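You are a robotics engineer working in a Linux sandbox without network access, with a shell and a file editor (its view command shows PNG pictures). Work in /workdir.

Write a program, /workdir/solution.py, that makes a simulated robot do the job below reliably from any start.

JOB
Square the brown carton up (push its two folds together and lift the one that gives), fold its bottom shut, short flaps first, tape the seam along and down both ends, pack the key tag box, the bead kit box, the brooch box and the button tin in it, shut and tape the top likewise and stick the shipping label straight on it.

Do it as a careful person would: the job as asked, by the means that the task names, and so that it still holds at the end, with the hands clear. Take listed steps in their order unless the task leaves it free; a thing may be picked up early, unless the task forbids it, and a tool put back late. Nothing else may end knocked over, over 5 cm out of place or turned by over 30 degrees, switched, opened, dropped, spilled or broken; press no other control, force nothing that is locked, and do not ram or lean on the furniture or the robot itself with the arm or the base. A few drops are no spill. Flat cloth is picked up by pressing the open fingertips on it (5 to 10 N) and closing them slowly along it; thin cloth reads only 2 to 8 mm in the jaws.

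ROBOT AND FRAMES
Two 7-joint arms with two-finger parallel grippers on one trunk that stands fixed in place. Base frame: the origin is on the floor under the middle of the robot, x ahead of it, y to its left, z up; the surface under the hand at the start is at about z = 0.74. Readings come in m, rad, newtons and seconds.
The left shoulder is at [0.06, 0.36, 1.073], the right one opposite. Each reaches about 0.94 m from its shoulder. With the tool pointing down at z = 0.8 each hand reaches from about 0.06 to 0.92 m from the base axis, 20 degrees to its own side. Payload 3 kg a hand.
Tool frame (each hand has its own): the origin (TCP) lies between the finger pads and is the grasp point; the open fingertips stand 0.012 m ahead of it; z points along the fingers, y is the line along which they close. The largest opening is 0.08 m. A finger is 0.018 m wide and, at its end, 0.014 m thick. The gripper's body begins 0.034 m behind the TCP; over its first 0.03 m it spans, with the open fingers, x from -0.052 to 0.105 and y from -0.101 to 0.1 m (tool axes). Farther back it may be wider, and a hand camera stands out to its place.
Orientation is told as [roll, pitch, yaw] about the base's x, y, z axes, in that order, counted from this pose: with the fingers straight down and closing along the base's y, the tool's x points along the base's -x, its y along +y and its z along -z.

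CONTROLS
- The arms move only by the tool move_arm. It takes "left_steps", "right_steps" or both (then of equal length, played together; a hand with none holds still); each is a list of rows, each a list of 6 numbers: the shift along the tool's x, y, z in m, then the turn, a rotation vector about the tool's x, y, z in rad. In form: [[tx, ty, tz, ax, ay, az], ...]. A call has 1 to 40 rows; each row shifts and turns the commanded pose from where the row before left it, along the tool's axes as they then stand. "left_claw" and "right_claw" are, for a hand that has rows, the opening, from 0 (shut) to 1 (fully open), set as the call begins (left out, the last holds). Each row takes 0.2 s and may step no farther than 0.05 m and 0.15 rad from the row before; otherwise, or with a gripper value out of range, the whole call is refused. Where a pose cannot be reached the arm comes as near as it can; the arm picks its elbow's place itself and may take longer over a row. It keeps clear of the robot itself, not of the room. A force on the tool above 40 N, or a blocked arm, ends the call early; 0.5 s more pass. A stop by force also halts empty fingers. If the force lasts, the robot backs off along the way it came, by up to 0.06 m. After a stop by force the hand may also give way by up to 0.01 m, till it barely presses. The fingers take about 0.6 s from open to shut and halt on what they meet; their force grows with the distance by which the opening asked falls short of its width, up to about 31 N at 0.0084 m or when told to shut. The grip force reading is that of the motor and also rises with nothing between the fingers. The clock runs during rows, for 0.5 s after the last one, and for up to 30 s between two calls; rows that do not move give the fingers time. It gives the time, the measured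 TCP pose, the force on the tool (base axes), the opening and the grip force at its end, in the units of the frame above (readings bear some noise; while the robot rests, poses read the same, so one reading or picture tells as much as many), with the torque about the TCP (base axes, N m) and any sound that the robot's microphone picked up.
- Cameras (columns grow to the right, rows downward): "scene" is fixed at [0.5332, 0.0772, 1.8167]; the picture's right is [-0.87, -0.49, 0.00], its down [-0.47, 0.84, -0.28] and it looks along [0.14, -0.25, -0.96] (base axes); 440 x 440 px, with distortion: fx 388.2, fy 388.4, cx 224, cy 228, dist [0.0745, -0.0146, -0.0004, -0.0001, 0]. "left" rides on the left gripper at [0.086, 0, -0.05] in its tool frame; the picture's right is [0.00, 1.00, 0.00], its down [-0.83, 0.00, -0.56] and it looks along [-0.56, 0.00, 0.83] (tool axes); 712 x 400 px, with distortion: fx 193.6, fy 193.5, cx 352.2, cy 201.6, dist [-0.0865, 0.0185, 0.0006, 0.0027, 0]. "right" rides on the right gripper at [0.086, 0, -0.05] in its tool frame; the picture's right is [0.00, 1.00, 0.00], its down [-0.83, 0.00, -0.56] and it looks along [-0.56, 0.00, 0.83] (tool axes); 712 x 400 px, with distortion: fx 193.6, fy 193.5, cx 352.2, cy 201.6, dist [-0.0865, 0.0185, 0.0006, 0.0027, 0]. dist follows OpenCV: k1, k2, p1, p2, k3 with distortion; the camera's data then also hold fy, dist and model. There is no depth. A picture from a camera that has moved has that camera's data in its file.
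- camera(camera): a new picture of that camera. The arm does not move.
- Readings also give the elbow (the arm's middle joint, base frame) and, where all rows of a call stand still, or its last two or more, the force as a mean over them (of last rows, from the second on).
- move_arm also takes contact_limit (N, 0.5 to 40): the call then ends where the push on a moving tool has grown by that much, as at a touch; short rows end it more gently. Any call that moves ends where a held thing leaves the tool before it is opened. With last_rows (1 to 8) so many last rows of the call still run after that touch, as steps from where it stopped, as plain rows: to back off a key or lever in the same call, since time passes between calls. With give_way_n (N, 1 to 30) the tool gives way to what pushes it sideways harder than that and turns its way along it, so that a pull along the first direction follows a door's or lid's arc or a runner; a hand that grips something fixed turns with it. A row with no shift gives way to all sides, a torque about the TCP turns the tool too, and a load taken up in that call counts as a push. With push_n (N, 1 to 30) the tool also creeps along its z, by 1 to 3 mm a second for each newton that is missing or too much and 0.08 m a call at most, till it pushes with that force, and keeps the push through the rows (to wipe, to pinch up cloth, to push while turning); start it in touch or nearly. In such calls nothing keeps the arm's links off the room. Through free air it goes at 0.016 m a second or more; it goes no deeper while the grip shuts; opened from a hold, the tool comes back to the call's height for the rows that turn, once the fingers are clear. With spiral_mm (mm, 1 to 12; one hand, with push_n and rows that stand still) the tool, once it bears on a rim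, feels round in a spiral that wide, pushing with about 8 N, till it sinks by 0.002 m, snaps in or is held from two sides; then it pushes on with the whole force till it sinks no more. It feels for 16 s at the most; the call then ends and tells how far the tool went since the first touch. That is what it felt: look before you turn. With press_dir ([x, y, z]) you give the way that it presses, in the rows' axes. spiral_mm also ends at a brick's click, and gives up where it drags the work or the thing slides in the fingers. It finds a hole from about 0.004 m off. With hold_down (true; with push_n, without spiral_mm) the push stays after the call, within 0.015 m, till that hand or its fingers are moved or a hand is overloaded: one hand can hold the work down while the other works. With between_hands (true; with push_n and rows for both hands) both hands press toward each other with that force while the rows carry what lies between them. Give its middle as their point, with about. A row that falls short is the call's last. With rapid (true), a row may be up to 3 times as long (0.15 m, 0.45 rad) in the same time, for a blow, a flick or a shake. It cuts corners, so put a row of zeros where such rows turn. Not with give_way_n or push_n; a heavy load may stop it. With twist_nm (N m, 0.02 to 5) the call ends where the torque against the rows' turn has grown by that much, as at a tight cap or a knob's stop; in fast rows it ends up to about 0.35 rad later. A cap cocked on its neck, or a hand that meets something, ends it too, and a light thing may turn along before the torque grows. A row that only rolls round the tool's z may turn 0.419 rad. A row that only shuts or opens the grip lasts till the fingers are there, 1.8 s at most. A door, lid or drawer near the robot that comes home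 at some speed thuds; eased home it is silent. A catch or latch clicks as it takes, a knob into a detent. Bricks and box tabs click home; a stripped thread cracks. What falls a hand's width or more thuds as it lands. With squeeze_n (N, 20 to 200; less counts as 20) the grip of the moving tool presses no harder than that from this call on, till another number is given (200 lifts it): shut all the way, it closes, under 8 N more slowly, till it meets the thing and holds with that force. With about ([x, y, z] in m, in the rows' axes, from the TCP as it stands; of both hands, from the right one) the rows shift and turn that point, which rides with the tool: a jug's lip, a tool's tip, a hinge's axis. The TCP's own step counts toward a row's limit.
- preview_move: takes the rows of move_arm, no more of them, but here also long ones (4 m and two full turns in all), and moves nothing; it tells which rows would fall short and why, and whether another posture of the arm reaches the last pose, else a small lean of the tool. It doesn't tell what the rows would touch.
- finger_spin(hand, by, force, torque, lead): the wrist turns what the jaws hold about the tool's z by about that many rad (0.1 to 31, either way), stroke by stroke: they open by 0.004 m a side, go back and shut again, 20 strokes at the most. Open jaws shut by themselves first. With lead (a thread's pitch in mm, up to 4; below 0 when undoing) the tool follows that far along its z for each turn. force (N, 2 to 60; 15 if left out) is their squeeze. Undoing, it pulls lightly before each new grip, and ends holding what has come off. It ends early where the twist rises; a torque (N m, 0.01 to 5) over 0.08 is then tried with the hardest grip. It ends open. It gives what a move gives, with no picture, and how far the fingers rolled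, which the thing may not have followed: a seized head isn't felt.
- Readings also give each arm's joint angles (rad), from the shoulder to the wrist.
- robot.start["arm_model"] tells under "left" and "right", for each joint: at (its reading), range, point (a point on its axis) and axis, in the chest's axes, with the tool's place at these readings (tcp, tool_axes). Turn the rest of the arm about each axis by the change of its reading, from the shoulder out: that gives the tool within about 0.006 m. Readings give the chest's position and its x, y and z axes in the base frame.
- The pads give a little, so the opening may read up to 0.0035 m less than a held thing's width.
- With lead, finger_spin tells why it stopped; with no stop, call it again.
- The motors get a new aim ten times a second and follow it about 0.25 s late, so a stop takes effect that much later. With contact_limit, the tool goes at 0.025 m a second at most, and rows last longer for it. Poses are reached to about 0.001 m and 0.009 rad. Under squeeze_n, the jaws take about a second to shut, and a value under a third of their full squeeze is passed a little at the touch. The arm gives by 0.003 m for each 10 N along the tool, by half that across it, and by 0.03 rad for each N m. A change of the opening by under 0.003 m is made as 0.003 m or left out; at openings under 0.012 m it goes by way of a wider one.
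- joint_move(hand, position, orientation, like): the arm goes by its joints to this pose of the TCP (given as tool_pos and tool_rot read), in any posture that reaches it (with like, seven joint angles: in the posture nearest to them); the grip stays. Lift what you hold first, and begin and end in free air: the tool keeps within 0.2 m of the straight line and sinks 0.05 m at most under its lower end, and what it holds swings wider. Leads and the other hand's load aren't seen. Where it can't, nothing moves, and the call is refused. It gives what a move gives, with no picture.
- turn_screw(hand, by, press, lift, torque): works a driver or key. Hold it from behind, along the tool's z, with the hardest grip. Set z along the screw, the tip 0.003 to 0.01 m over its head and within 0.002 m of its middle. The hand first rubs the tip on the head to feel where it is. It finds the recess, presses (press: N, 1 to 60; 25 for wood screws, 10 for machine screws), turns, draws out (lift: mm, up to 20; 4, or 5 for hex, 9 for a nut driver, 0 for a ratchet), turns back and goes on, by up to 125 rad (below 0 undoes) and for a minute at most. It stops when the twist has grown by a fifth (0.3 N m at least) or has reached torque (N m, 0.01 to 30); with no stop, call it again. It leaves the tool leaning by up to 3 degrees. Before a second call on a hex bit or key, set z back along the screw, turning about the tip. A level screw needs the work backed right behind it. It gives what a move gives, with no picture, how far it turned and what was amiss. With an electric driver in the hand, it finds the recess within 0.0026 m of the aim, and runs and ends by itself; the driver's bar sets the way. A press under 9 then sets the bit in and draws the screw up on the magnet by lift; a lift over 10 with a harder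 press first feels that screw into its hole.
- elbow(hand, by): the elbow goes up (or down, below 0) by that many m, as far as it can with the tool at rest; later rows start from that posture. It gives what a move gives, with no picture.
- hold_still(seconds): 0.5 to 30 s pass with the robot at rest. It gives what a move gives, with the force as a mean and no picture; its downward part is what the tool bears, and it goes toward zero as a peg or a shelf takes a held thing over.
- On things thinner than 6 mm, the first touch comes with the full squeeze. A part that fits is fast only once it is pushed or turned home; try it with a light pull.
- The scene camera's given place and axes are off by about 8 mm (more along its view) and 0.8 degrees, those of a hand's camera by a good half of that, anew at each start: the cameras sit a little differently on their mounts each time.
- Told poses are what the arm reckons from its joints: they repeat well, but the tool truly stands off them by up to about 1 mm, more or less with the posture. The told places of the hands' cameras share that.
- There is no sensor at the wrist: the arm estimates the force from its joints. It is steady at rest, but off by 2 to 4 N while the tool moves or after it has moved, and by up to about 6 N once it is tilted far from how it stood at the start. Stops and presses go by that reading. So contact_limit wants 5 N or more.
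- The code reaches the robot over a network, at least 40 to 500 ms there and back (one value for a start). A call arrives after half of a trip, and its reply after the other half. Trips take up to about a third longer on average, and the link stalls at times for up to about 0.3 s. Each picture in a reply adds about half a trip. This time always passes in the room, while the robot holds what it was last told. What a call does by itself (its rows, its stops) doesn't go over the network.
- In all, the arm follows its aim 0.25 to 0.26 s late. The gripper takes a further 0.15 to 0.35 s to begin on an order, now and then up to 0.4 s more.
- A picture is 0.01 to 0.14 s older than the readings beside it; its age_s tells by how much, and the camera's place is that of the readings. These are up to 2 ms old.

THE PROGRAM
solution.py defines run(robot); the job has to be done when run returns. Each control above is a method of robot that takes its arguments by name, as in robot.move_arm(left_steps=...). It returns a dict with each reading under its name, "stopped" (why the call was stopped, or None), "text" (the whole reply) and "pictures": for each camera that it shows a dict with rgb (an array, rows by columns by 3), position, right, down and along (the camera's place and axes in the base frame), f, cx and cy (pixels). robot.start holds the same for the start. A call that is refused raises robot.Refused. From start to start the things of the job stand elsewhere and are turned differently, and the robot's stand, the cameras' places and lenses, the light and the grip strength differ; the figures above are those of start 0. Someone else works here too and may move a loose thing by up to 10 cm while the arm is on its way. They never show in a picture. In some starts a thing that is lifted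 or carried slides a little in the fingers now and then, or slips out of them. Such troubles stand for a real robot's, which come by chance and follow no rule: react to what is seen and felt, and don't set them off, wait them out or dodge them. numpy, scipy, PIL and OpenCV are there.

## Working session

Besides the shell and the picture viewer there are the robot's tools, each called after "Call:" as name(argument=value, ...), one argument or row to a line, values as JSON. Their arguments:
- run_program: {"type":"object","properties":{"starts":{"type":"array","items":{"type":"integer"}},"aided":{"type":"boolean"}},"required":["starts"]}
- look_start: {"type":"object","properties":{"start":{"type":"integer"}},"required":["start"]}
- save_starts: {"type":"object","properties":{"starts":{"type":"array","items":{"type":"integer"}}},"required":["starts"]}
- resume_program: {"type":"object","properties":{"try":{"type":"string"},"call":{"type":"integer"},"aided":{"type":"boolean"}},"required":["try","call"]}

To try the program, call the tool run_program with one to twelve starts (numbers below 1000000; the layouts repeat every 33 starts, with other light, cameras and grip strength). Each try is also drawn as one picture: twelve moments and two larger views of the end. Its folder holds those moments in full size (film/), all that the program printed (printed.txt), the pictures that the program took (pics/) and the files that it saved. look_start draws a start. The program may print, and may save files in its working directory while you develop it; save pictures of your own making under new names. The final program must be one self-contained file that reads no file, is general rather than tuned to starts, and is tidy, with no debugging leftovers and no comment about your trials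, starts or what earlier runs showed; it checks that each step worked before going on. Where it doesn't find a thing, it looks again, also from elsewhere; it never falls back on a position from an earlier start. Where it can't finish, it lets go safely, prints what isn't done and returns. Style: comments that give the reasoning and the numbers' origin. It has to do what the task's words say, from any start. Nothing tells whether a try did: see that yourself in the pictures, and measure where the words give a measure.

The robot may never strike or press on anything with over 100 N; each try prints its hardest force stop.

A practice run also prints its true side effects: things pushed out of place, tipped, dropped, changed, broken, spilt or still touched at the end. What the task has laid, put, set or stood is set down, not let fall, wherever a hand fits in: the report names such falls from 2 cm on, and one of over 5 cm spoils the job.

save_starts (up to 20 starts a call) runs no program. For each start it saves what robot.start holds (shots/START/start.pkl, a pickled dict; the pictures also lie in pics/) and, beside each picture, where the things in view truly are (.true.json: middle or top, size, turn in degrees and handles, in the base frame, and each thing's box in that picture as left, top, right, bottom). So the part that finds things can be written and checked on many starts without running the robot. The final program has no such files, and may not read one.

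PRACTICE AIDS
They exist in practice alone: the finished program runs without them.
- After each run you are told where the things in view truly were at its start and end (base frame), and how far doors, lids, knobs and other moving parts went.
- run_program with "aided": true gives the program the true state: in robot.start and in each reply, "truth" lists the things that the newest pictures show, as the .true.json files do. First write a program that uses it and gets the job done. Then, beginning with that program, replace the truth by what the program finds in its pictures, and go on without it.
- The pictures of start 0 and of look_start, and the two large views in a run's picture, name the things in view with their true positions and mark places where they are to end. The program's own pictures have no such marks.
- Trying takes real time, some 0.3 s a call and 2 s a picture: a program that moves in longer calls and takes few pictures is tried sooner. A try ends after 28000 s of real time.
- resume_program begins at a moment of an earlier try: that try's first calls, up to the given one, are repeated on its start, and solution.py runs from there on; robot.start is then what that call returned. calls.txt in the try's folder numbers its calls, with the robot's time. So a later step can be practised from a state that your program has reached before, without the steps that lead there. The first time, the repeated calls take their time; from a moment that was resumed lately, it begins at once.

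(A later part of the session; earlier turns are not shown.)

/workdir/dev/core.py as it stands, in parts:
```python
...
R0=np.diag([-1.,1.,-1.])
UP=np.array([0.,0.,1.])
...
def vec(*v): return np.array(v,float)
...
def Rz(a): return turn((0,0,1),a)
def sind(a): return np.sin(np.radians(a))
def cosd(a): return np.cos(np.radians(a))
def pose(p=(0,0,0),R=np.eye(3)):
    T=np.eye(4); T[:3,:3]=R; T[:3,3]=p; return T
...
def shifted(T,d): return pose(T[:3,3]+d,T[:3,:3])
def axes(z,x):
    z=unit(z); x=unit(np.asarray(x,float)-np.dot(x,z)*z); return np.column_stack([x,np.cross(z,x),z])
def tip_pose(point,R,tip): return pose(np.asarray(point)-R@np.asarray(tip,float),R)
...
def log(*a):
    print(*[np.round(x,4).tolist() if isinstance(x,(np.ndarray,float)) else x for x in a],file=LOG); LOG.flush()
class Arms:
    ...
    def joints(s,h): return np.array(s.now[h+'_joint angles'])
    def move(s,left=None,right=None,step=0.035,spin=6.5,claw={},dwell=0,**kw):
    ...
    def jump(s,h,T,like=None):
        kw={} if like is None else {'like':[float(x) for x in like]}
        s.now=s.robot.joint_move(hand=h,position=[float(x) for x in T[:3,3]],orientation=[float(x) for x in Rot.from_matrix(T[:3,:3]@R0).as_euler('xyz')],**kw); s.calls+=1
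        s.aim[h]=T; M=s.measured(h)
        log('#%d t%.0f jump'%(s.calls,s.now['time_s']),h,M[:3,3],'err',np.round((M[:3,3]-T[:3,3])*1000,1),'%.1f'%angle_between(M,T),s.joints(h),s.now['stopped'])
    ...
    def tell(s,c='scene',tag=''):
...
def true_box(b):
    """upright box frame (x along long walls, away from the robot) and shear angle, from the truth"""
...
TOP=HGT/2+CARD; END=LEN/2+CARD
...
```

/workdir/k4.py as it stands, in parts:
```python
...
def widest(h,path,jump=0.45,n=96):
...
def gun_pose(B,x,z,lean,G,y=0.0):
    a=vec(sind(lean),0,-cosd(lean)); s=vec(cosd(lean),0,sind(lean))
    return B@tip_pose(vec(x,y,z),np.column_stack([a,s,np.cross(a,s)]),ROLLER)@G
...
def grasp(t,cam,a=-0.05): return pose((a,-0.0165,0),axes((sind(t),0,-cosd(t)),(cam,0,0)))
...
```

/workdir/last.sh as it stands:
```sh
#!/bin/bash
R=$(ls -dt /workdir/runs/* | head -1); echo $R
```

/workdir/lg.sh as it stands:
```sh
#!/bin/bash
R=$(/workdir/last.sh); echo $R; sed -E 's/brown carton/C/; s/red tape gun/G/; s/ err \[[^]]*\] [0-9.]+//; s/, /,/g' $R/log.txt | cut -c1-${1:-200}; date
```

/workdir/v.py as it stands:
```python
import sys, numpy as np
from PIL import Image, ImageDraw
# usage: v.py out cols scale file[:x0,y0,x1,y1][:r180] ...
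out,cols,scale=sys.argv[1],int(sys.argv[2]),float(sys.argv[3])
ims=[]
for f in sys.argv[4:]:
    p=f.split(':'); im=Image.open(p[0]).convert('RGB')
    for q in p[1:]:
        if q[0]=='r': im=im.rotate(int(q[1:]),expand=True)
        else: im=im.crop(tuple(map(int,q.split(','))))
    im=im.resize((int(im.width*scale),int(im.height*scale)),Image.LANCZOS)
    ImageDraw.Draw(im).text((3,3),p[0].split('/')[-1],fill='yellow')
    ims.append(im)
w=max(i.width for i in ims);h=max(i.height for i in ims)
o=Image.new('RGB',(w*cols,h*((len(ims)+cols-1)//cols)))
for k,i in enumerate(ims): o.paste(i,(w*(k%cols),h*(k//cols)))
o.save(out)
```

```bash
cd /workdir; ls runs | tr '\n' ' '; R=$(./last.sh); ls $R $R/pics | head -40; ./lg.sh 170; cat $R/printed.txt | head
```

```text
002_start1 004_start1 005_start1 006_start1 007_start4 008_start4 009_start4 010_start1 011_start1 012_start1 013_start4 014_start4 015_start4 016_start4 017_start4 018_start4 019_start4 020_start4 021_start4 022_start4 023_start4 024_start4 025_start4 026_start4 027_start4 028_start4 029_start4 030_start4 031_start4 032_start4 033_start4 034_start4 /workdir/runs/034_start4:
calls.txt
film
film.png
log.txt
pics
printed.txt
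solution.py

/workdir/runs/034_start4/pics:
285_left.json
285_left.png
294_left.json
294_left.png
298_left.json
298_left.png
299_scene.json
299_scene.png
/workdir/runs/034_start4
#1 t390 L [0.6031,-0.0909,0.9324] F [-2.6,-0.6,27.6] T [-0.01,0.19,0.09] w 0.0598 0.1
#2 t392 R [0.3684,-0.1525,1.0517] F [-4.8,2.6,-2.5] T [-0.15,0.52,0.11] w 0.0221 25.2
#3 t393 R [0.3704,-0.1527,1.0515] F [-5.6,1.9,-2.9] T [-0.23,0.55,-0.06] w 0.0224 24.7
   >> heard: rip
#4 t393 R [0.3723,-0.1528,1.0513] F [-5.8,1.2,-2.7] T [-0.17,0.49,-0.02] w 0.0228 25.4
#5 t394 R [0.3744,-0.1525,1.0512] F [-5.5,0.9,-2.6] T [-0.19,0.5,-0.07] w 0.0228 25.5
#6 t395 R [0.3748,-0.1521,1.0431] F [-5.0,1.1,-3.2] T [0.04,0.59,-0.12] w 0.0231 25.0
#7 t396 R [0.375,-0.1525,1.0334] F [-4.0,0.6,-2.9] T [-0.06,0.52,-0.02] w 0.0231 24.7
#8 t397 R [0.3747,-0.1524,1.0235] F [-3.6,1.0,-2.2] T [0.03,0.49,0.09] w 0.0231 24.4
#9 t398 R [0.375,-0.1523,1.014] F [-4.0,0.8,-2.7] T [-0.1,0.53,-0.03] w 0.0231 25.0
#10 t399 R [0.375,-0.1524,1.0034] F [-4.2,0.9,-3.2] T [0.05,0.45,0.08] w 0.0231 25.6
  TRUTH#11  babo=89 bawa=90 C [0.621,-0.077,0.866] yaw -180.0 tilt 90 frbo=90 frto=0 lebo=90 lewa=90 G [0.426,-0.155,0.98] yaw -6.0 tilt 88 ribo=90 rito=1 riwa=90
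#12 t400 R [0.3847,-0.1531,1.0118] F [0.3,-1.4,-5.1] T [0.1,0.07,-0.02] w 0.0235 25.3
#13 t401 R [0.3908,-0.1527,1.0189] F [-3.6,1.9,-2.0] T [-0.12,0.28,-0.23] w 0.0231 24.5
#14 t402 R [0.3977,-0.1529,1.0254] F [-9.2,1.8,0.9] T [-0.21,0.5,-0.09] w 0.0231 25.0
#15 t403 R [0.4063,-0.1525,1.0309] F [-12.3,0.6,2.7] T [-0.22,0.59,-0.13] w 0.0231 25.1
#16 t404 R [0.4136,-0.1527,1.0364] F [-14.8,1.1,6.2] T [-0.09,0.71,-0.01] w 0.0235 25.2
#17 t405 R [0.4232,-0.1525,1.042] F [-15.0,0.9,8.6] T [-0.08,0.74,-0.07] w 0.0241 25.5
#18 t408 R [0.3783,-0.1533,1.0379] F [0.4,1.2,-4.5] T [0.17,0.13,-0.07] w 0.0235 25.0
  TRUTH#19  babo=89 bawa=90 C [0.623,-0.076,0.866] yaw -179.0 tilt 90 frbo=90 frto=1 lebo=90 lewa=90 G [0.423,-0.155,1.004] yaw -6.0 tilt 88 ribo=90 rito=1 riwa=90
#20 t409 L [0.601,-0.0904,1.0311] F [-2.7,-1.9,1.6] T [0.16,-0.09,0.13] w 0.0598 0.0
   !! SHORT right [1.539,-1.333,-1.292,2.44,2.866,-0.574,-1.62] [0.403,-0.2278,1.0845] [0.4422,-0.3535,1.1609] 12.5028
#21 t411 R [0.403,-0.2278,1.0845] F [-0.8,1.2,-4.2] T [-0.06,0.13,-0.1] w 0.0231 24.8
#22 t415 L [0.4195,-0.0598,0.9773] F [0.6,0.5,-0.4] T [-0.24,-0.07,-0.14] w 0.0598 0.0
  TRUTH#23  babo=89 bawa=90 C [0.623,-0.077,0.866] yaw -179.0 tilt 90 frbo=90 frto=1 lebo=90 G [0.444,-0.229,1.045] yaw -6.0 tilt 88 ribo=90 rito=1 riwa=90
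  TRUTH#24  babo=89 bawa=90 C [0.623,-0.077,0.866] yaw -179.0 tilt 90 frbo=90 frto=1 lebo=90 G [0.444,-0.229,1.045] yaw -6.0 tilt 88 ribo=90 rito=1 riwa=90
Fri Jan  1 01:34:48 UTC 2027
```

```bash
cd /workdir; ls runs/033_start4/pics | tail -22 | tr '\n' ' '; R=runs/033_start4/pics; python3 v.py tmp/a.png 2 1 $(ls $R/*_left.png | tail -5) runs/034_start4/pics/298_left.png
```

```text
269_left.json 269_left.png 273_left.json 273_left.png 275_left.json 275_left.png 277_left.json 277_left.png 279_left.json 279_left.png 281_left.json 281_left.png 283_left.json 283_left.png 286_left.json 286_left.png 288_left.json 288_left.png 290_left.json 290_left.png 291_scene.json 291_scene.png 
```

View /workdir/tmp/a.png

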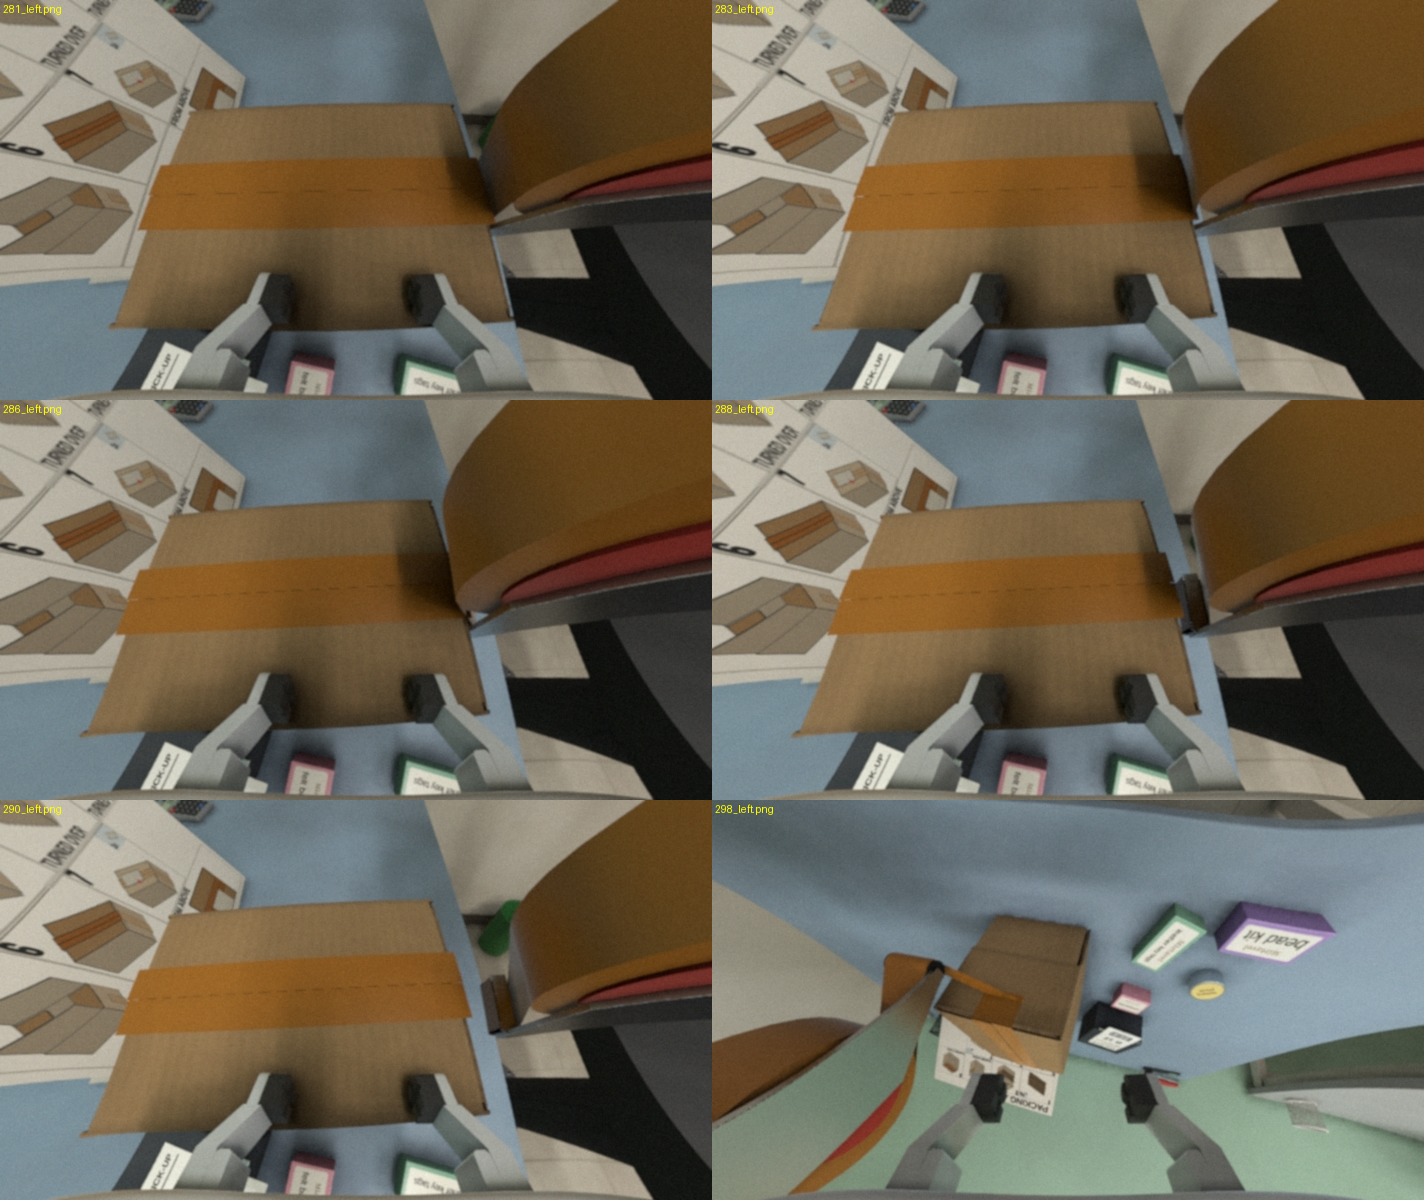

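```bash
cd /workdir; tail -3 runs/033_start4/calls.txt | cut -c1-200; tail -8 runs/033_start4/log.txt | cut -c1-200; cat > dev/e23.py <<'E'
def run(robot):
    b=Arms(robot); b.strict=False
    log(b.joints('right'),b.joints('left'))
    b.move(left=shifted(b.aim['left'],UP*0.1))
    b.move(right=shifted(b.aim['right'],vec(-0.03,-0.05,0.05)))
    b.jump('right',pose((0.45,-0.55,1.1),R0),like=(0,0.2,0,2,0,1,0))
    b.tell()
    B,th=true_box(b); log(B[:3,3],B[:3,0],th)
    b.move(left=B@pose((-0.22,0.07,0.07),axes((0.3,-0.2,-0.8),(-1,0,0)))); b.tell('left')
    b.move(left=B@pose((-0.17,0.12,0.02),axes((0.0,-0.5,-0.8),(0,1,0)))); b.tell('left')
E
cat dev/core.py dev/e23.py > solution.py
```

```text
239 403.1 s move_arm
240 403.2 s camera
241 403.3 s camera
  TRUTH#18  babo=89 bawa=90 brown carton [0.629, -0.078, 0.866] yaw -178.0 tilt 90 frbo=90 frto=0 lebo=90 lewa=90 red tape gun [0.462, -0.154, 1.002] yaw -7.0 tilt 87 ribo=90 riwa=90
#19 t400 R [0.4439, -0.1526, 1.0474] err [-0.5, 0.9, 1.0] 0.4 F [-4.9, 1.6, -0.8] T [-0.02, 0.18, -0.18] w 0.0221 24.5
  TRUTH#20  babo=89 bawa=90 brown carton [0.638, -0.077, 0.866] yaw -177.0 tilt 90 frbo=90 frto=0 lebo=90 red tape gun [0.482, -0.154, 1.007] yaw -9.0 tilt 86 ribo=90 riwa=90
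#21 t402 R [0.4226, -0.1533, 1.0471] err [0.2, 0.2, 0.7] 0.3 F [-0.6, 1.4, -2.4] T [0.0, 0.06, -0.06] w 0.0221 24.7
  TRUTH#22  babo=89 bawa=90 brown carton [0.638, -0.077, 0.866] yaw -177.0 tilt 90 frbo=90 frto=0 lebo=90 red tape gun [0.461, -0.155, 1.006] yaw -9.0 tilt 86 ribo=90 riwa=90
#23 t403 R [0.4033, -0.1529, 1.0465] err [0.9, 0.6, 0.1] 0.2 F [-0.8, 0.6, -2.1] T [0.06, 0.1, -0.05] w 0.0221 25.6
  TRUTH#24  babo=89 bawa=90 brown carton [0.638, -0.077, 0.866] yaw -177.0 tilt 90 frbo=90 frto=0 lebo=90 red tape gun [0.441, -0.154, 1.006] yaw -9.0 tilt 86 ribo=90 riwa=90
  TRUTH#25  babo=89 bawa=90 brown carton [0.638, -0.077, 0.866] yaw -177.0 tilt 90 frbo=90 frto=0 lebo=90 red tape gun [0.441, -0.154, 1.006] yaw -9.0 tilt 86 ribo=90 rito=1 riwa=90
```

Call:
resume_program(
  try="033_start4",
  call=239,
  aided=true,
)

```text
start 4: the program crashed; ended at 405 s after 3 calls; force stops 0; side effects: order tape gun is still touched; picture: runs/035_start4/film.png
truly, at the start (base frame, m): brown carton middle [0.578, -0.154, 0.742], turned -99.0 degrees; key tag box middle [0.502, 0.026, 0.754], turned -16.0 degrees; brown carton inside top [0.533, -0.147, 0.818], turned -99.0 degrees; bead kit box middle [0.46, 0.125, 0.757], turned -90.0 degrees; brooch box middle [0.652, 0.025, 0.756], turned 80.0 degrees; button tin middle [0.568, 0.123, 0.754], turned 123.0 degrees; shipping label middle [0.746, 0.017, 0.815], turned -105.0 degrees; brown carton back wall middle [0.554, -0.302, 0.751], turned to 178.0 degrees (shut 90.0, open 0.0); brown carton back top flap middle [0.642, -0.316, 0.751], turned to 0.0 degrees (shut 90.0, open 0.0); brown carton back bottom flap middle [0.467, -0.288, 0.751], turned to 0.0 degrees (shut 90.0, open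 0.0); brown carton front top flap middle [0.665, -0.168, 0.742], turned to 0.0 degrees (shut 90.0, open 0.0); brown carton left wall middle [0.583, -0.119, 0.748], turned to 2.0 degrees (shut 90.0, open 0.0); brown carton front bottom flap middle [0.49, -0.14, 0.742], turned to 0.0 degrees (shut 90.0, open 0.0); brown carton left top flap middle [0.667, -0.132, 0.748], turned to 0.0 degrees (shut 90.0, open 0.0); label feeder middle [0.771, 0.01, 0.777], turned -105.0 degrees; red tape gun middle [0.596, -0.574, 0.769], turned 10.0 degrees
truly, at the end (base frame, m): brown carton middle [0.637, -0.077, 0.866], turned -177.0 degrees; key tag box middle [0.502, 0.026, 0.754], turned -16.0 degrees; brown carton inside top [0.641, -0.154, 0.911], turned -177.0 degrees; bead kit box middle [0.46, 0.125, 0.757], turned -90.0 degrees; brooch box middle [0.652, 0.025, 0.756], turned 80.0 degrees; button tin middle [0.568, 0.123, 0.754], turned 123.0 degrees; shipping label middle [0.746, 0.017, 0.815], turned -105.0 degrees; red tape gun middle [0.411, -0.205, 1.056], turned -9.0 degrees; brown carton front bottom flap middle [0.639, -0.115, 0.917], turned to 89.9 degrees (shut 90.0, open 0.0); brown carton right bottom flap middle [0.568, -0.158, 0.913], turned to 89.7 degrees (shut 90.0, open 0.0); brown carton back bottom flap middle [0.644, -0.192, 0.918], turned to 89.1 degrees (shut 90.0, open 0.0); brown carton left bottom flap middle [0.715, -0.15, 0.913], turned to 89.7 degrees (shut 90.0, open 0.0); brown carton right wall middle [0.53, -0.16, 0.866], turned to 90.0 degrees (shut 90.0, open 0.0); brown carton back wall middle [0.646, -0.231, 0.866], turned to 90.0 degrees (shut 90.0, open 0.0); brown carton left wall middle [0.753, -0.148, 0.866], turned to 90.0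 degrees (shut 90.0, open 0.0); brown carton front top flap middle [0.637, -0.077, 0.778], turned to 0.1 degrees (shut 90.0, open 0.0)
truly, parts that move: brown carton back wall turns from 90 (shut) to 0 (open) degrees: 178 at the start, 90 to 178 on the way, 90 at the end; brown carton back top flap turns from 90 (shut) to 0 (open) degrees: 0 at the start, 0 to 0 on the way, 0 at the end; brown carton back bottom flap turns from 90 (shut) to 0 (open) degrees: 0 at the start, 0 to 89.1 on the way, 89.1 at the end; brown carton front top flap turns from 90 (shut) to 0 (open) degrees: 0 at the start, 0 to 0.4 on the way, 0.1 at the end; brown carton left wall turns from 90 (shut) to 0 (open) degrees: 2 at the start, 2 to 90 on the way, 90 at the end; brown carton front bottom flap turns from 90 (shut) to 0 (open) degrees: 0 at the start, 0 to 89.9 on the way, 89.9 at the end; brown carton left top flap turns from 90 (shut) to 0 (open) degrees: 0 at the start, 0 to 0 on the way, 0 at the end; brown carton right bottom flap turns from 90 (shut) to 0 (open) degrees: 89.7 at the start, 89.7 to 89.7 on the way, 89.7 at the end
Traceback (most recent call last):
  File "solution.py", line 161, in run
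    b.jump('right',pose((0.45,-0.55,1.1),R0),like=(0,0.2,0,2,0,1,0))
    ~~~~~~^^^^^^^^^^^^^^^^^^^^^^^^^^^^^^^^^^^^^^^^^^^^^^^^^^^^^^^^^^
  File "solution.py", line 82, in jump
    s.now=s.robot.joint_move(hand=h,position=[float(x) for x in T[:3,3]],orientation=[float(x) for x in Rot.from_matrix(T[:3,:3]@R0).as_euler('xyz')],**kw); s.calls+=1
          ~~~~~~~~~~~~~~~~~~^^^^^^^^^^^^^^^^^^^^^^^^^^^^^^^^^^^^^^^^^^^^^^^^^^^^^^^^^^^^^^^^^^^^^^^^^^^^^^^^^^^^^^^^^^^^^^^^^^^^^^^^^^^^^^^^^^^^^^^^^^^^^^^
Refused: it found no way there; nothing moved
```

```bash
cd /workdir; sed -i "/b.jump('right'/d" dev/e23.py; sed -i "s/b.move(right=shifted(b.aim\['right'\],vec(-0.03,-0.05,0.05)))/b.move(right=shifted(b.aim['right'],vec(0.05,0.0,0.12)));b.move(right=shifted(b.aim['right'],vec(0.2,-0.2,0.0)))/" dev/e23.py; cat dev/core.py dev/e23.py > solution.py
```

```text
(no output)
```

Call:
resume_program(
  try="033_start4",
  call=239,
  aided=true,
)

```text
start 4: the program ran to its end; ended at 413 s after 8 calls; force stops 0; side effects: order tape gun is still touched; picture: runs/036_start4/film.png
truly, at the start (base frame, m): brown carton middle [0.578, -0.154, 0.742], turned -99.0 degrees; key tag box middle [0.502, 0.026, 0.754], turned -16.0 degrees; brown carton inside top [0.533, -0.147, 0.818], turned -99.0 degrees; bead kit box middle [0.46, 0.125, 0.757], turned -90.0 degrees; brooch box middle [0.652, 0.025, 0.756], turned 80.0 degrees; button tin middle [0.568, 0.123, 0.754], turned 123.0 degrees; shipping label middle [0.746, 0.017, 0.815], turned -105.0 degrees; brown carton back wall middle [0.554, -0.302, 0.751], turned to 178.0 degrees (shut 90.0, open 0.0); brown carton back top flap middle [0.642, -0.316, 0.751], turned to 0.0 degrees (shut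 90.0, open 0.0); brown carton back bottom flap middle [0.467, -0.288, 0.751], turned to 0.0 degrees (shut 90.0, open 0.0); brown carton front top flap middle [0.665, -0.168, 0.742], turned to 0.0 degrees (shut 90.0, open 0.0); brown carton left wall middle [0.583, -0.119, 0.748], turned to 2.0 degrees (shut 90.0, open 0.0); brown carton front bottom flap middle [0.49, -0.14, 0.742], turned to 0.0 degrees (shut 90.0, open 0.0); brown carton left top flap middle [0.667, -0.132, 0.748], turned to 0.0 degrees (shut 90.0, open 0.0); label feeder middle [0.771, 0.01, 0.777], turned -105.0 degrees; red tape gun middle [0.596, -0.574, 0.769], turned 10.0 degrees
truly, at the end (base frame, m): brown carton middle [0.637, -0.077, 0.866], turned -177.0 degrees; key tag box middle [0.502, 0.026, 0.754], turned -16.0 degrees; brown carton inside top [0.641, -0.154, 0.911], turned -177.0 degrees; bead kit box middle [0.46, 0.125, 0.757], turned -90.0 degrees; brooch box middle [0.652, 0.025, 0.756], turned 80.0 degrees; shipping label middle [0.746, 0.017, 0.815], turned -105.0 degrees; red tape gun middle [0.49, -0.172, 1.119], turned -41.0 degrees; brown carton right wall middle [0.53, -0.16, 0.866], turned to 90.0 degrees (shut 90.0, open 0.0); brown carton right bottom flap middle [0.568, -0.158, 0.913], turned to 89.7 degrees (shut 90.0, open 0.0); brown carton right top flap middle [0.53, -0.16, 0.782], turned to 0.7 degrees (shut 90.0, open 0.0); brown carton front bottom flap middle [0.639, -0.115, 0.917], turned to 89.9 degrees (shut 90.0, open 0.0); brown carton front top flap middle [0.637, -0.077, 0.778], turned to 0.1 degrees (shut 90.0, open 0.0); brown carton back bottom flap middle [0.644, -0.192, 0.918], turned to 89.1 degrees (shut 90.0, open 0.0); brown carton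 left bottom flap middle [0.715, -0.15, 0.913], turned to 89.7 degrees (shut 90.0, open 0.0); brown carton back top flap middle [0.646, -0.23, 0.778], turned to 1.2 degrees (shut 90.0, open 0.0); label feeder middle [0.771, 0.01, 0.777], turned -105.0 degrees
truly, parts that move: brown carton back wall turns from 90 (shut) to 0 (open) degrees: 178 at the start, 90 to 178 on the way, 90 at the end; brown carton back top flap turns from 90 (shut) to 0 (open) degrees: 0 at the start, 0 to 1.2 on the way, 1.2 at the end; brown carton back bottom flap turns from 90 (shut) to 0 (open) degrees: 0 at the start, 0 to 89.1 on the way, 89.1 at the end; brown carton front top flap turns from 90 (shut) to 0 (open) degrees: 0 at the start, 0 to 0.1 on the way, 0.1 at the end; brown carton left wall turns from 90 (shut) to 0 (open) degrees: 2 at the start, 2 to 2 on the way, 2 at the end; brown carton front bottom flap turns from 90 (shut) to 0 (open) degrees: 0 at the start, 0 to 89.9 on the way, 89.9 at the end; brown carton left top flap turns from 90 (shut) to 0 (open) degrees: 0 at the start, 0 to 0 on the way, 0 at the end; brown carton right bottom flap turns from 90 (shut) to 0 (open) degrees: 89.7 at the start, 89.7 to 89.7 on the way, 89.7 at the end
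```

```bash
cd /workdir; ./lg.sh 170; R=$(./last.sh); python3 v.py tmp/a.png 2 1 $R/pics/*_left.png
```

```text
/workdir/runs/036_start4
[1.756,-1.412,-1.265,2.531,2.377,-0.445,-0.995] [0.469,0.534,0.131,1.833,1.401,0.716,1.023]
#1 t404 L [0.6015,-0.0912,1.029] F [-3.3,-0.5,1.3] T [0.05,-0.31,0.24] w 0.0598 0.1
   !! SHORT right [1.84,-1.178,-1.192,2.187,2.857,-0.578,-1.306] [0.4493,-0.1524,1.1571] [0.4527,-0.1533,1.1667] 0.2666
#2 t405 R [0.4493,-0.1524,1.1571] F [-1.2,0.6,-3.8] T [0.03,0.04,-0.08] w 0.0221 24.8
   !! SHORT right [1.838,-1.182,-1.196,2.185,2.85,-0.572,-1.306] [0.4524,-0.1541,1.1563] [0.6493,-0.3524,1.1571] 0.5758
#3 t406 R [0.4524,-0.1541,1.1563] F [-0.5,0.8,-3.6] T [0.05,0.16,0.01] w 0.0221 24.7
  TRUTH#4  babo=89 bawa=90 C [0.637,-0.077,0.866] yaw -177.0 tilt 90 frbo=90 frto=0 lebo=90 G [0.491,-0.156,1.115] yaw -9.0 tilt 87 ribo=90 rito=1 riwa=90
[0.6415,-0.154,0.866] [0.9993,0.0363,-0.0] 91.2914
#5 t410 L [0.4184,-0.0925,0.9334] F [0.2,-0.6,-0.7] T [-0.05,-0.06,-0.01] w 0.0598 0.1
  TRUTH#6  babo=89 bawa=90 C [0.637,-0.077,0.866] yaw -177.0 tilt 90 frbo=90 frto=0 lebo=90 G [0.49,-0.172,1.119] yaw -41.0 tilt 72 ribo=90 rito=1 riwa=90
#7 t413 L [0.4662,-0.0404,0.8839] F [-2.5,-0.8,1.0] T [0.03,-0.34,0.07] w 0.0598 0.1
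  TRUTH#8  babo=89 bato=1 C [0.637,-0.077,0.866] yaw -177.0 tilt 90 frbo=90 frto=0 lebo=90 G [0.49,-0.172,1.119] yaw -41.0 tilt 72 ribo=90 rito=1 riwa=90
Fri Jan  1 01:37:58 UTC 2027
```

View /workdir/tmp/a.png

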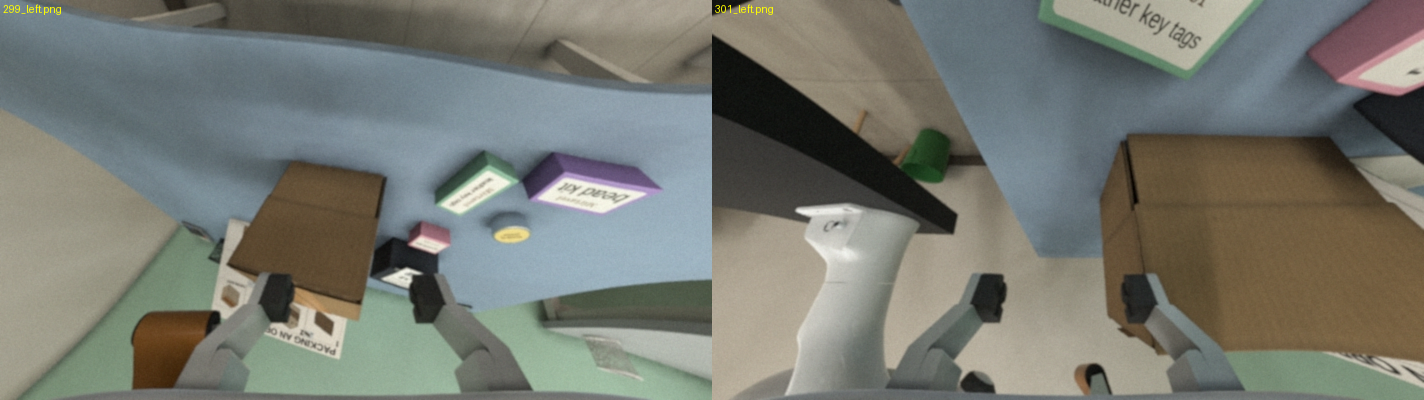

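```bash
cd /workdir; cat > k6.py <<'E'
exec(open('/workdir/k4.py').read().split("if __name__")[0])
def tape_path(B,G,l0=-60,l1=80):
    return [gun_pose(B,*p,G) for p in ((END+RR,TOP-0.05,l0),(END+RR,TOP,l0),(END,TOP+RR,-25),(END,TOP+RR,5),(0,TOP+RR,15),(-END,TOP+RR,40),(-END-RR,TOP,l1),(-END-RR,TOP-0.055,l1),(-END-RR-0.005,TOP-0.055,30))]
if __name__=='__main__':
  for name,G in (('G1',grasp(23,-1,-0.042)),('G2',grasp(28,1,-0.042))):
    print(name)
    for psi in (-45,-60,-70,-80,-90):
        for x in (0.6,0.65,0.7):
            print(psi,x,' '.join('%5.2f/%5.2f'%tuple(max(-1,widest('right',tape_path(pose((x,y,z),Rz(psi)),G),n=128)[0]) for z in (0.866,0.794)) for y in (-0.32,-0.26,-0.2,-0.14)))
E
python3 k6.py
```

```text
G1
-45 0.6 -0.13/-1.00 -0.00/-0.16 -0.10/-0.14 -0.19/-0.22
-45 0.65 -1.00/-1.00 -0.04/-0.23 -0.00/-0.17  0.01/-0.14
-45 0.7 -1.00/-1.00 -1.00/-1.00 -1.00/-1.00 -0.00/-1.00
-60 0.6  0.04/-0.09 -0.02/-0.06 -0.09/-0.10 -0.10/-0.10
-60 0.65  0.04/-0.12  0.04/-0.09  0.06/-0.06  0.09/-0.04
-60 0.7  0.00/-0.17  0.04/-0.12  0.04/-0.09  0.06/-0.07
-70 0.6  0.08/-0.04  0.07/-0.01  0.08/-0.00  0.13/ 0.10
-70 0.65  0.06/-0.06  0.09/-0.03  0.10/-0.02  0.13/ 0.02
-70 0.7  0.04/-0.08  0.07/-0.06  0.09/-0.04  0.11/-0.03
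-80 0.6  0.11/-0.00  0.14/ 0.07  0.25/ 0.08  0.13/-0.03
-80 0.65  0.10/-0.01  0.13/ 0.02  0.22/ 0.09  0.14/-0.01
-80 0.7  0.09/-0.03  0.12/-0.02  0.15/ 0.09  0.26/ 0.04
-90 0.6  0.20/ 0.10  0.26/ 0.05  0.08/-0.07 -0.00/-0.15
-90 0.65  0.19/ 0.10  0.26/ 0.03  0.07/-0.08 -0.00/-0.15
-90 0.7  0.15/ 0.10  0.26/ 0.04  0.08/-0.08  0.01/-0.14
G2
-45 0.6  0.01/-0.17 -0.04/-0.08 -0.16/-0.19 -0.26/-0.27
-45 0.65 -1.00/-1.00  0.11/-1.00  0.02/-0.00 -0.04/-0.06
-45 0.7 -1.00/-1.00 -1.00/-1.00 -1.00/-1.00 -1.00/-1.00
-60 0.6  0.03/ 0.01 -0.08/-0.09 -0.14/-0.14 -0.11/-0.10
-60 0.65  0.23/ 0.17  0.15/ 0.14  0.11/ 0.11  0.13/ 0.14
-60 0.7  0.30/ 0.14  0.38/ 0.25  0.36/ 0.36  0.37/ 0.38
-70 0.6  0.09/ 0.09  0.06/ 0.07  0.08/ 0.09  0.14/ 0.15
-70 0.65  0.34/ 0.34  0.30/ 0.31  0.31/ 0.33  0.37/ 0.26
-70 0.7  0.50/ 0.35  0.52/ 0.44  0.52/ 0.42  0.46/ 0.33
-80 0.6  0.30/ 0.32  0.30/ 0.27  0.32/ 0.12  0.29/ 0.11
-80 0.65  0.54/ 0.40  0.53/ 0.28  0.35/ 0.11  0.23/ 0.13
-80 0.7  0.57/ 0.42  0.55/ 0.34  0.45/ 0.15  0.24/ 0.13
-90 0.6  0.41/ 0.15  0.25/ 0.14  0.20/ 0.05  0.09/-0.03
-90 0.65  0.41/ 0.14  0.24/ 0.14  0.19/ 0.04  0.09/-0.04
-90 0.7  0.44/ 0.15  0.24/ 0.14  0.21/ 0.07  0.09/-0.04
```

```bash
cd /workdir; cat > k7.py <<'E'
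exec(open('/workdir/k6.py').read().split("if __name__")[0])
np.set_printoptions(precision=2)
for z in (0.866,0.794):
    v,Q=widest('right',tape_path(pose((0.67,-0.22,z),Rz(-72)),grasp(28,1,-0.042)),n=200); print(v); print(Q[::4])
E
python3 k7.py; cat > dev/e24.py <<'E'
def gun_pose(B,x,z,lean,G,y=0.0):
    a=vec(sind(lean),0,-cosd(lean)); s=vec(cosd(lean),0,sind(lean))
    return B@tip_pose(vec(x,y,z),np.column_stack([a,s,np.cross(a,s)]),ROLLER)@G
def grasp(t,cam,a=-0.05): return pose((a,-0.0165,0),axes((sind(t),0,-cosd(t)),(cam,0,0)))
def tape_path(B,G,l0=-60,l1=80):
    return [gun_pose(B,*p,G) for p in ((END+RR,TOP-0.05,l0),(END+RR,TOP,l0),(END,TOP+RR,-25),(END,TOP+RR,5),(0,TOP+RR,15),(-END,TOP+RR,40),(-END-RR,TOP,l1),(-END-RR,TOP-0.055,l1),(-END-RR-0.005,TOP-0.055,30))]
def run(robot):
    b=Arms(robot); b.strict=False
    b.move(left=pose((0.4,0.55,1.1),R0))
    G=grasp(28,1,-0.042)
    for psi,x,y,z in ((-72,0.67,-0.22,0.866),(-72,0.67,-0.22,0.81),(-80,0.67,-0.28,0.81)):
        log('-----',psi,x,y,z)
        P=tape_path(pose((x,y,z),Rz(psi)),G)
        b.jump('right',pose((0.5,-0.55,1.1),R0),like=(-0.4,0.2,0,2,0,1,0))
        try: b.jump('right',shifted(P[0],UP*0.05),like=(-1.3,1.0,1.05,1.8,1.0,0.5,-1.3))
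        except robot.Refused as e: log(e); continue
        for T in P:
            b.move(right=T,step=0.02,spin=4); log('      q',b.joints('right'),b.now['right_elbow'])
        b.move(right=shifted(b.aim['right'],UP*0.05))
E
cat dev/core.py dev/e24.py > solution.py
```

```text
Traceback (most recent call last):
  File "/workdir/k7.py", line 1, in <module>
    exec(open('/workdir/k6.py').read().split("if __name__")[0])
    ~~~~^^^^^^^^^^^^^^^^^^^^^^^^^^^^^^^^^^^^^^^^^^^^^^^^^^^^^^^
  File "<string>", line 1
    exec(open('/workdir/k4.py').read().split("
                                             ^
SyntaxError: unterminated string literal (detected at line 1)
```

Call:
run_program(
  starts=[4,25,12],
)

```text
start 4: the program ran to its end; ended at 85 s after 37 calls; force stops 0; side effects: none; picture: runs/037_start4/film.png
truly, at the start (base frame, m): brown carton middle [0.578, -0.154, 0.742], turned -99.0 degrees; key tag box middle [0.502, 0.026, 0.754], turned -16.0 degrees; brown carton inside top [0.533, -0.147, 0.818], turned -99.0 degrees; bead kit box middle [0.46, 0.125, 0.757], turned -90.0 degrees; brooch box middle [0.652, 0.025, 0.756], turned 80.0 degrees; button tin middle [0.568, 0.123, 0.754], turned 123.0 degrees; shipping label middle [0.746, 0.017, 0.815], turned -105.0 degrees; brown carton back wall middle [0.554, -0.302, 0.751], turned to 178.0 degrees (shut 90.0, open 0.0); brown carton back top flap middle [0.642, -0.316, 0.751], turned to 0.0 degrees (shut 90.0, open 0.0); brown carton back bottom flap middle [0.467, -0.288, 0.751], turned to 0.0 degrees (shut 90.0, open 0.0); brown carton front top flap middle [0.665, -0.168, 0.742], turned to 0.0 degrees (shut 90.0, open 0.0); brown carton left wall middle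 [0.583, -0.119, 0.748], turned to 2.0 degrees (shut 90.0, open 0.0); brown carton front bottom flap middle [0.49, -0.14, 0.742], turned to 0.0 degrees (shut 90.0, open 0.0); brown carton left top flap middle [0.667, -0.132, 0.748], turned to 0.0 degrees (shut 90.0, open 0.0); label feeder middle [0.771, 0.01, 0.777], turned -105.0 degrees; red tape gun middle [0.596, -0.574, 0.769], turned 10.0 degrees
truly, at the end (base frame, m): brown carton middle [0.578, -0.154, 0.742], turned -99.0 degrees; key tag box middle [0.502, 0.026, 0.754], turned -16.0 degrees; brown carton inside top [0.533, -0.147, 0.818], turned -99.0 degrees; bead kit box middle [0.46, 0.125, 0.757], turned -90.0 degrees; brooch box middle [0.652, 0.025, 0.756], turned 80.0 degrees; button tin middle [0.568, 0.123, 0.754], turned 123.0 degrees; shipping label middle [0.746, 0.017, 0.815], turned -105.0 degrees; brown carton left top flap middle [0.667, -0.132, 0.748], turned to 0.0 degrees (shut 90.0, open 0.0); brown carton left wall middle [0.583, -0.119, 0.748], turned to 2.0 degrees (shut 90.0, open 0.0); brown carton front top flap middle [0.665, -0.168, 0.742], turned to 0.0 degrees (shut 90.0, open 0.0); label feeder middle [0.771, 0.01, 0.777], turned -105.0 degrees; brown carton left bottom flap middle [0.499, -0.106, 0.748], turned to 0.0 degrees (shut 90.0, open 0.0); brown carton front bottom flap middle [0.49, -0.14, 0.742], turned to 0.0 degrees (shut 90.0, open 0.0); brown carton back top flap middle [0.642, -0.316, 0.751], turned to 0.0 degrees (shut 90.0, open 0.0); brown carton back wall middle [0.554, -0.302, 0.751], turned to 178.0 degrees (shut 90.0, open 0.0); brown carton back bottom flap middle [0.467, -0.288, 0.751], turned to 0.0 degrees (shut 90.0, open 0.0)
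truly, parts that move: brown carton back wall turns from 90 (shut) to 0 (open) degrees: 178 at the start, 178 to 178 on the way, 178 at the end; brown carton back top flap turns from 90 (shut) to 0 (open) degrees: 0 at the start, 0 to 0 on the way, 0 at the end; brown carton back bottom flap turns from 90 (shut) to 0 (open) degrees: 0 at the start, 0 to 0 on the way, 0 at the end; brown carton front top flap turns from 90 (shut) to 0 (open) degrees: 0 at the start, 0 to 0 on the way, 0 at the end; brown carton left wall turns from 90 (shut) to 0 (open) degrees: 2 at the start, 2 to 2 on the way, 2 at the end; brown carton front bottom flap turns from 90 (shut) to 0 (open) degrees: 0 at the start, 0 to 0 on the way, 0 at the end; brown carton left top flap turns from 90 (shut) to 0 (open) degrees: 0 at the start, 0 to 0 on the way, 0 at the end; brown carton left bottom flap turns from 90 (shut) to 0 (open) degrees: 0 at the start, 0 to 0 on the way, 0 at the end

start 25: the program ran to its end; ended at 96 s after 37 calls; force stops 0; side effects: none; picture: runs/037_start25/film.png
truly, at the start (base frame, m): brown carton middle [0.725, -0.225, 0.742], turned -90.0 degrees; key tag box middle [0.656, -0.02, 0.754], turned -90.0 degrees; brown carton inside top [0.68, -0.225, 0.818], turned -90.0 degrees; bead kit box middle [0.612, 0.111, 0.757], turned 145.0 degrees; brooch box middle [0.717, 0.073, 0.756], turned 101.0 degrees; button tin middle [0.737, -0.034, 0.754], turned 102.0 degrees; shipping label middle [0.86, -0.01, 0.815], turned -90.0 degrees; brown carton back bottom flap middle [0.636, -0.375, 0.751], turned to 0.0 degrees (shut 90.0, open 0.0); brown carton front bottom flap middle [0.636, -0.225, 0.742], turned to 0.0 degrees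 (shut 90.0, open 0.0); brown carton left bottom flap middle [0.64, -0.19, 0.748], turned to 0.0 degrees (shut 90.0, open 0.0); brown carton back wall middle [0.725, -0.375, 0.751], turned to 178.0 degrees (shut 90.0, open 0.0); brown carton left wall middle [0.725, -0.19, 0.748], turned to 2.0 degrees (shut 90.0, open 0.0); brown carton back top flap middle [0.814, -0.375, 0.751], turned to 0.0 degrees (shut 90.0, open 0.0); brown carton front top flap middle [0.814, -0.225, 0.742], turned to 0.0 degrees (shut 90.0, open 0.0); brown carton left top flap middle [0.81, -0.19, 0.748], turned to 0.0 degrees (shut 90.0, open 0.0)
truly, at the end (base frame, m): brown carton middle [0.725, -0.225, 0.742], turned -90.0 degrees; key tag box middle [0.656, -0.02, 0.754], turned -90.0 degrees; brown carton inside top [0.68, -0.225, 0.818], turned -90.0 degrees; bead kit box middle [0.612, 0.111, 0.757], turned 145.0 degrees; brooch box middle [0.717, 0.073, 0.756], turned 101.0 degrees; button tin middle [0.737, -0.034, 0.754], turned 102.0 degrees; shipping label middle [0.86, -0.01, 0.815], turned -90.0 degrees; brown carton left bottom flap middle [0.64, -0.19, 0.748], turned to 0.0 degrees (shut 90.0, open 0.0); brown carton left wall middle [0.725, -0.19, 0.748], turned to 2.0 degrees (shut 90.0, open 0.0); brown carton front bottom flap middle [0.636, -0.225, 0.742], turned to 0.0 degrees (shut 90.0, open 0.0); brown carton left top flap middle [0.81, -0.19, 0.748], turned to 0.0 degrees (shut 90.0, open 0.0); brown carton front top flap middle [0.814, -0.225, 0.742], turned to 0.0 degrees (shut 90.0, open 0.0); label feeder middle [0.886, -0.01, 0.777], turned -90.0 degrees; brown carton back bottom flap middle [0.636, -0.375, 0.751], turned to 0.0 degrees (shut 90.0, open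 0.0); brown carton back wall middle [0.725, -0.375, 0.751], turned to 178.0 degrees (shut 90.0, open 0.0); brown carton back top flap middle [0.814, -0.375, 0.751], turned to 0.0 degrees (shut 90.0, open 0.0)
truly, parts that move: brown carton back bottom flap turns from 90 (shut) to 0 (open) degrees: 0 at the start, 0 to 0 on the way, 0 at the end; brown carton front bottom flap turns from 90 (shut) to 0 (open) degrees: 0 at the start, 0 to 0 on the way, 0 at the end; brown carton left bottom flap turns from 90 (shut) to 0 (open) degrees: 0 at the start, 0 to 0 on the way, 0 at the end; brown carton back wall turns from 90 (shut) to 0 (open) degrees: 178 at the start, 178 to 178 on the way, 178 at the end; brown carton left wall turns from 90 (shut) to 0 (open) degrees: 2 at the start, 2 to 2 on the way, 2 at the end; brown carton back top flap turns from 90 (shut) to 0 (open) degrees: 0 at the start, 0 to 0 on the way, 0 at the end; brown carton front top flap turns from 90 (shut) to 0 (open) degrees: 0 at the start, 0 to 0 on the way, 0 at the end; brown carton left top flap turns from 90 (shut) to 0 (open) degrees: 0 at the start, 0 to 0 on the way, 0 at the end

start 12: the program ran to its end; ended at 92 s after 37 calls; force stops 0; side effects: none; picture: runs/037_start12/film.png
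truly, at the start (base frame, m): brown carton middle [0.653, -0.021, 0.742], turned -71.0 degrees; key tag box middle [0.553, 0.148, 0.754], turned -172.0 degrees; brown carton inside top [0.611, -0.036, 0.818], turned -71.0 degrees; bead kit box middle [0.56, 0.263, 0.757], turned 106.0 degrees; brooch box middle [0.636, 0.378, 0.756], turned -22.0 degrees; button tin middle [0.652, 0.15, 0.754], turned 110.0 degrees; shipping label middle [0.849, 0.174, 0.815], turned -122.0 degrees; brown carton back bottom flap middle [0.618, -0.192, 0.751], turned to 0.0 degrees (shut 90.0, open 0.0); brown carton back wall middle [0.702, -0.162, 0.751], turned to 178.0 degrees (shut 90.0, open 0.0); brown carton front bottom flap middle [0.569, -0.05, 0.742], turned to 0.0 degrees (shut 90.0, open 0.0); brown carton left bottom flap middle [0.561, -0.016, 0.748], turned to 0.0 degrees (shut 90.0, open 0.0); brown carton left wall middle [0.641, 0.012, 0.748], turned to 2.0 degrees (shut 90.0, open 0.0); brown carton back top flap middle [0.786, -0.133, 0.751], turned to 0.0 degrees (shut 90.0, open 0.0); brown carton front top flap middle [0.737, 0.009, 0.742], turned to 0.0 degrees (shut 90.0, open 0.0); brown carton left top flap middle [0.721, 0.04, 0.748], turned to 0.0 degrees (shut 90.0, open 0.0)
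truly, at the end (base frame, m): brown carton middle [0.653, -0.021, 0.742], turned -71.0 degrees; key tag box middle [0.553, 0.148, 0.754], turned -172.0 degrees; brown carton inside top [0.611, -0.036, 0.818], turned -71.0 degrees; bead kit box middle [0.56, 0.263, 0.757], turned 106.0 degrees; brooch box middle [0.636, 0.378, 0.756], turned -22.0 degrees; button tin middle [0.652, 0.15, 0.754], turned 110.0 degrees; shipping label middle [0.849, 0.174, 0.815], turned -122.0 degrees; brown carton back wall middle [0.702, -0.162, 0.751], turned to 178.0 degrees (shut 90.0, open 0.0); brown carton back bottom flap middle [0.618, -0.192, 0.751], turned to 0.0 degrees (shut 90.0, open 0.0); brown carton front bottom flap middle [0.569, -0.05, 0.742], turned to 0.0 degrees (shut 90.0, open 0.0); brown carton left wall middle [0.641, 0.012, 0.748], turned to 2.0 degrees (shut 90.0, open 0.0); brown carton left bottom flap middle [0.561, -0.016, 0.748], turned to 0.0 degrees (shut 90.0, open 0.0); brown carton back top flap middle [0.786, -0.133, 0.751], turned to 0.0 degrees (shut 90.0, open 0.0); brown carton front top flap middle [0.737, 0.009, 0.742], turned to 0.0 degrees (shut 90.0, open 0.0); brown carton left top flap middle [0.721, 0.04, 0.748], turned to 0.0 degrees (shut 90.0, open 0.0); label feeder middle [0.871, 0.16, 0.777], turned -122.0 degrees
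truly, parts that move: brown carton back bottom flap turns from 90 (shut) to 0 (open) degrees: 0 at the start, 0 to 0 on the way, 0 at the end; brown carton back wall turns from 90 (shut) to 0 (open) degrees: 178 at the start, 178 to 178 on the way, 178 at the end; brown carton front bottom flap turns from 90 (shut) to 0 (open) degrees: 0 at the start, 0 to 0 on the way, 0 at the end; brown carton left bottom flap turns from 90 (shut) to 0 (open) degrees: 0 at the start, 0 to 0 on the way, 0 at the end; brown carton left wall turns from 90 (shut) to 0 (open) degrees: 2 at the start, 2 to 2 on the way, 2 at the end; brown carton back top flap turns from 90 (shut) to 0 (open) degrees: 0 at the start, 0 to 0 on the way, 0 at the end; brown carton front top flap turns from 90 (shut) to 0 (open) degrees: 0 at the start, 0 to 0 on the way, 0 at the end; brown carton left top flap turns from 90 (shut) to 0 (open) degrees: 0 at the start, 0 to 0 on the way, 0 at the end
```

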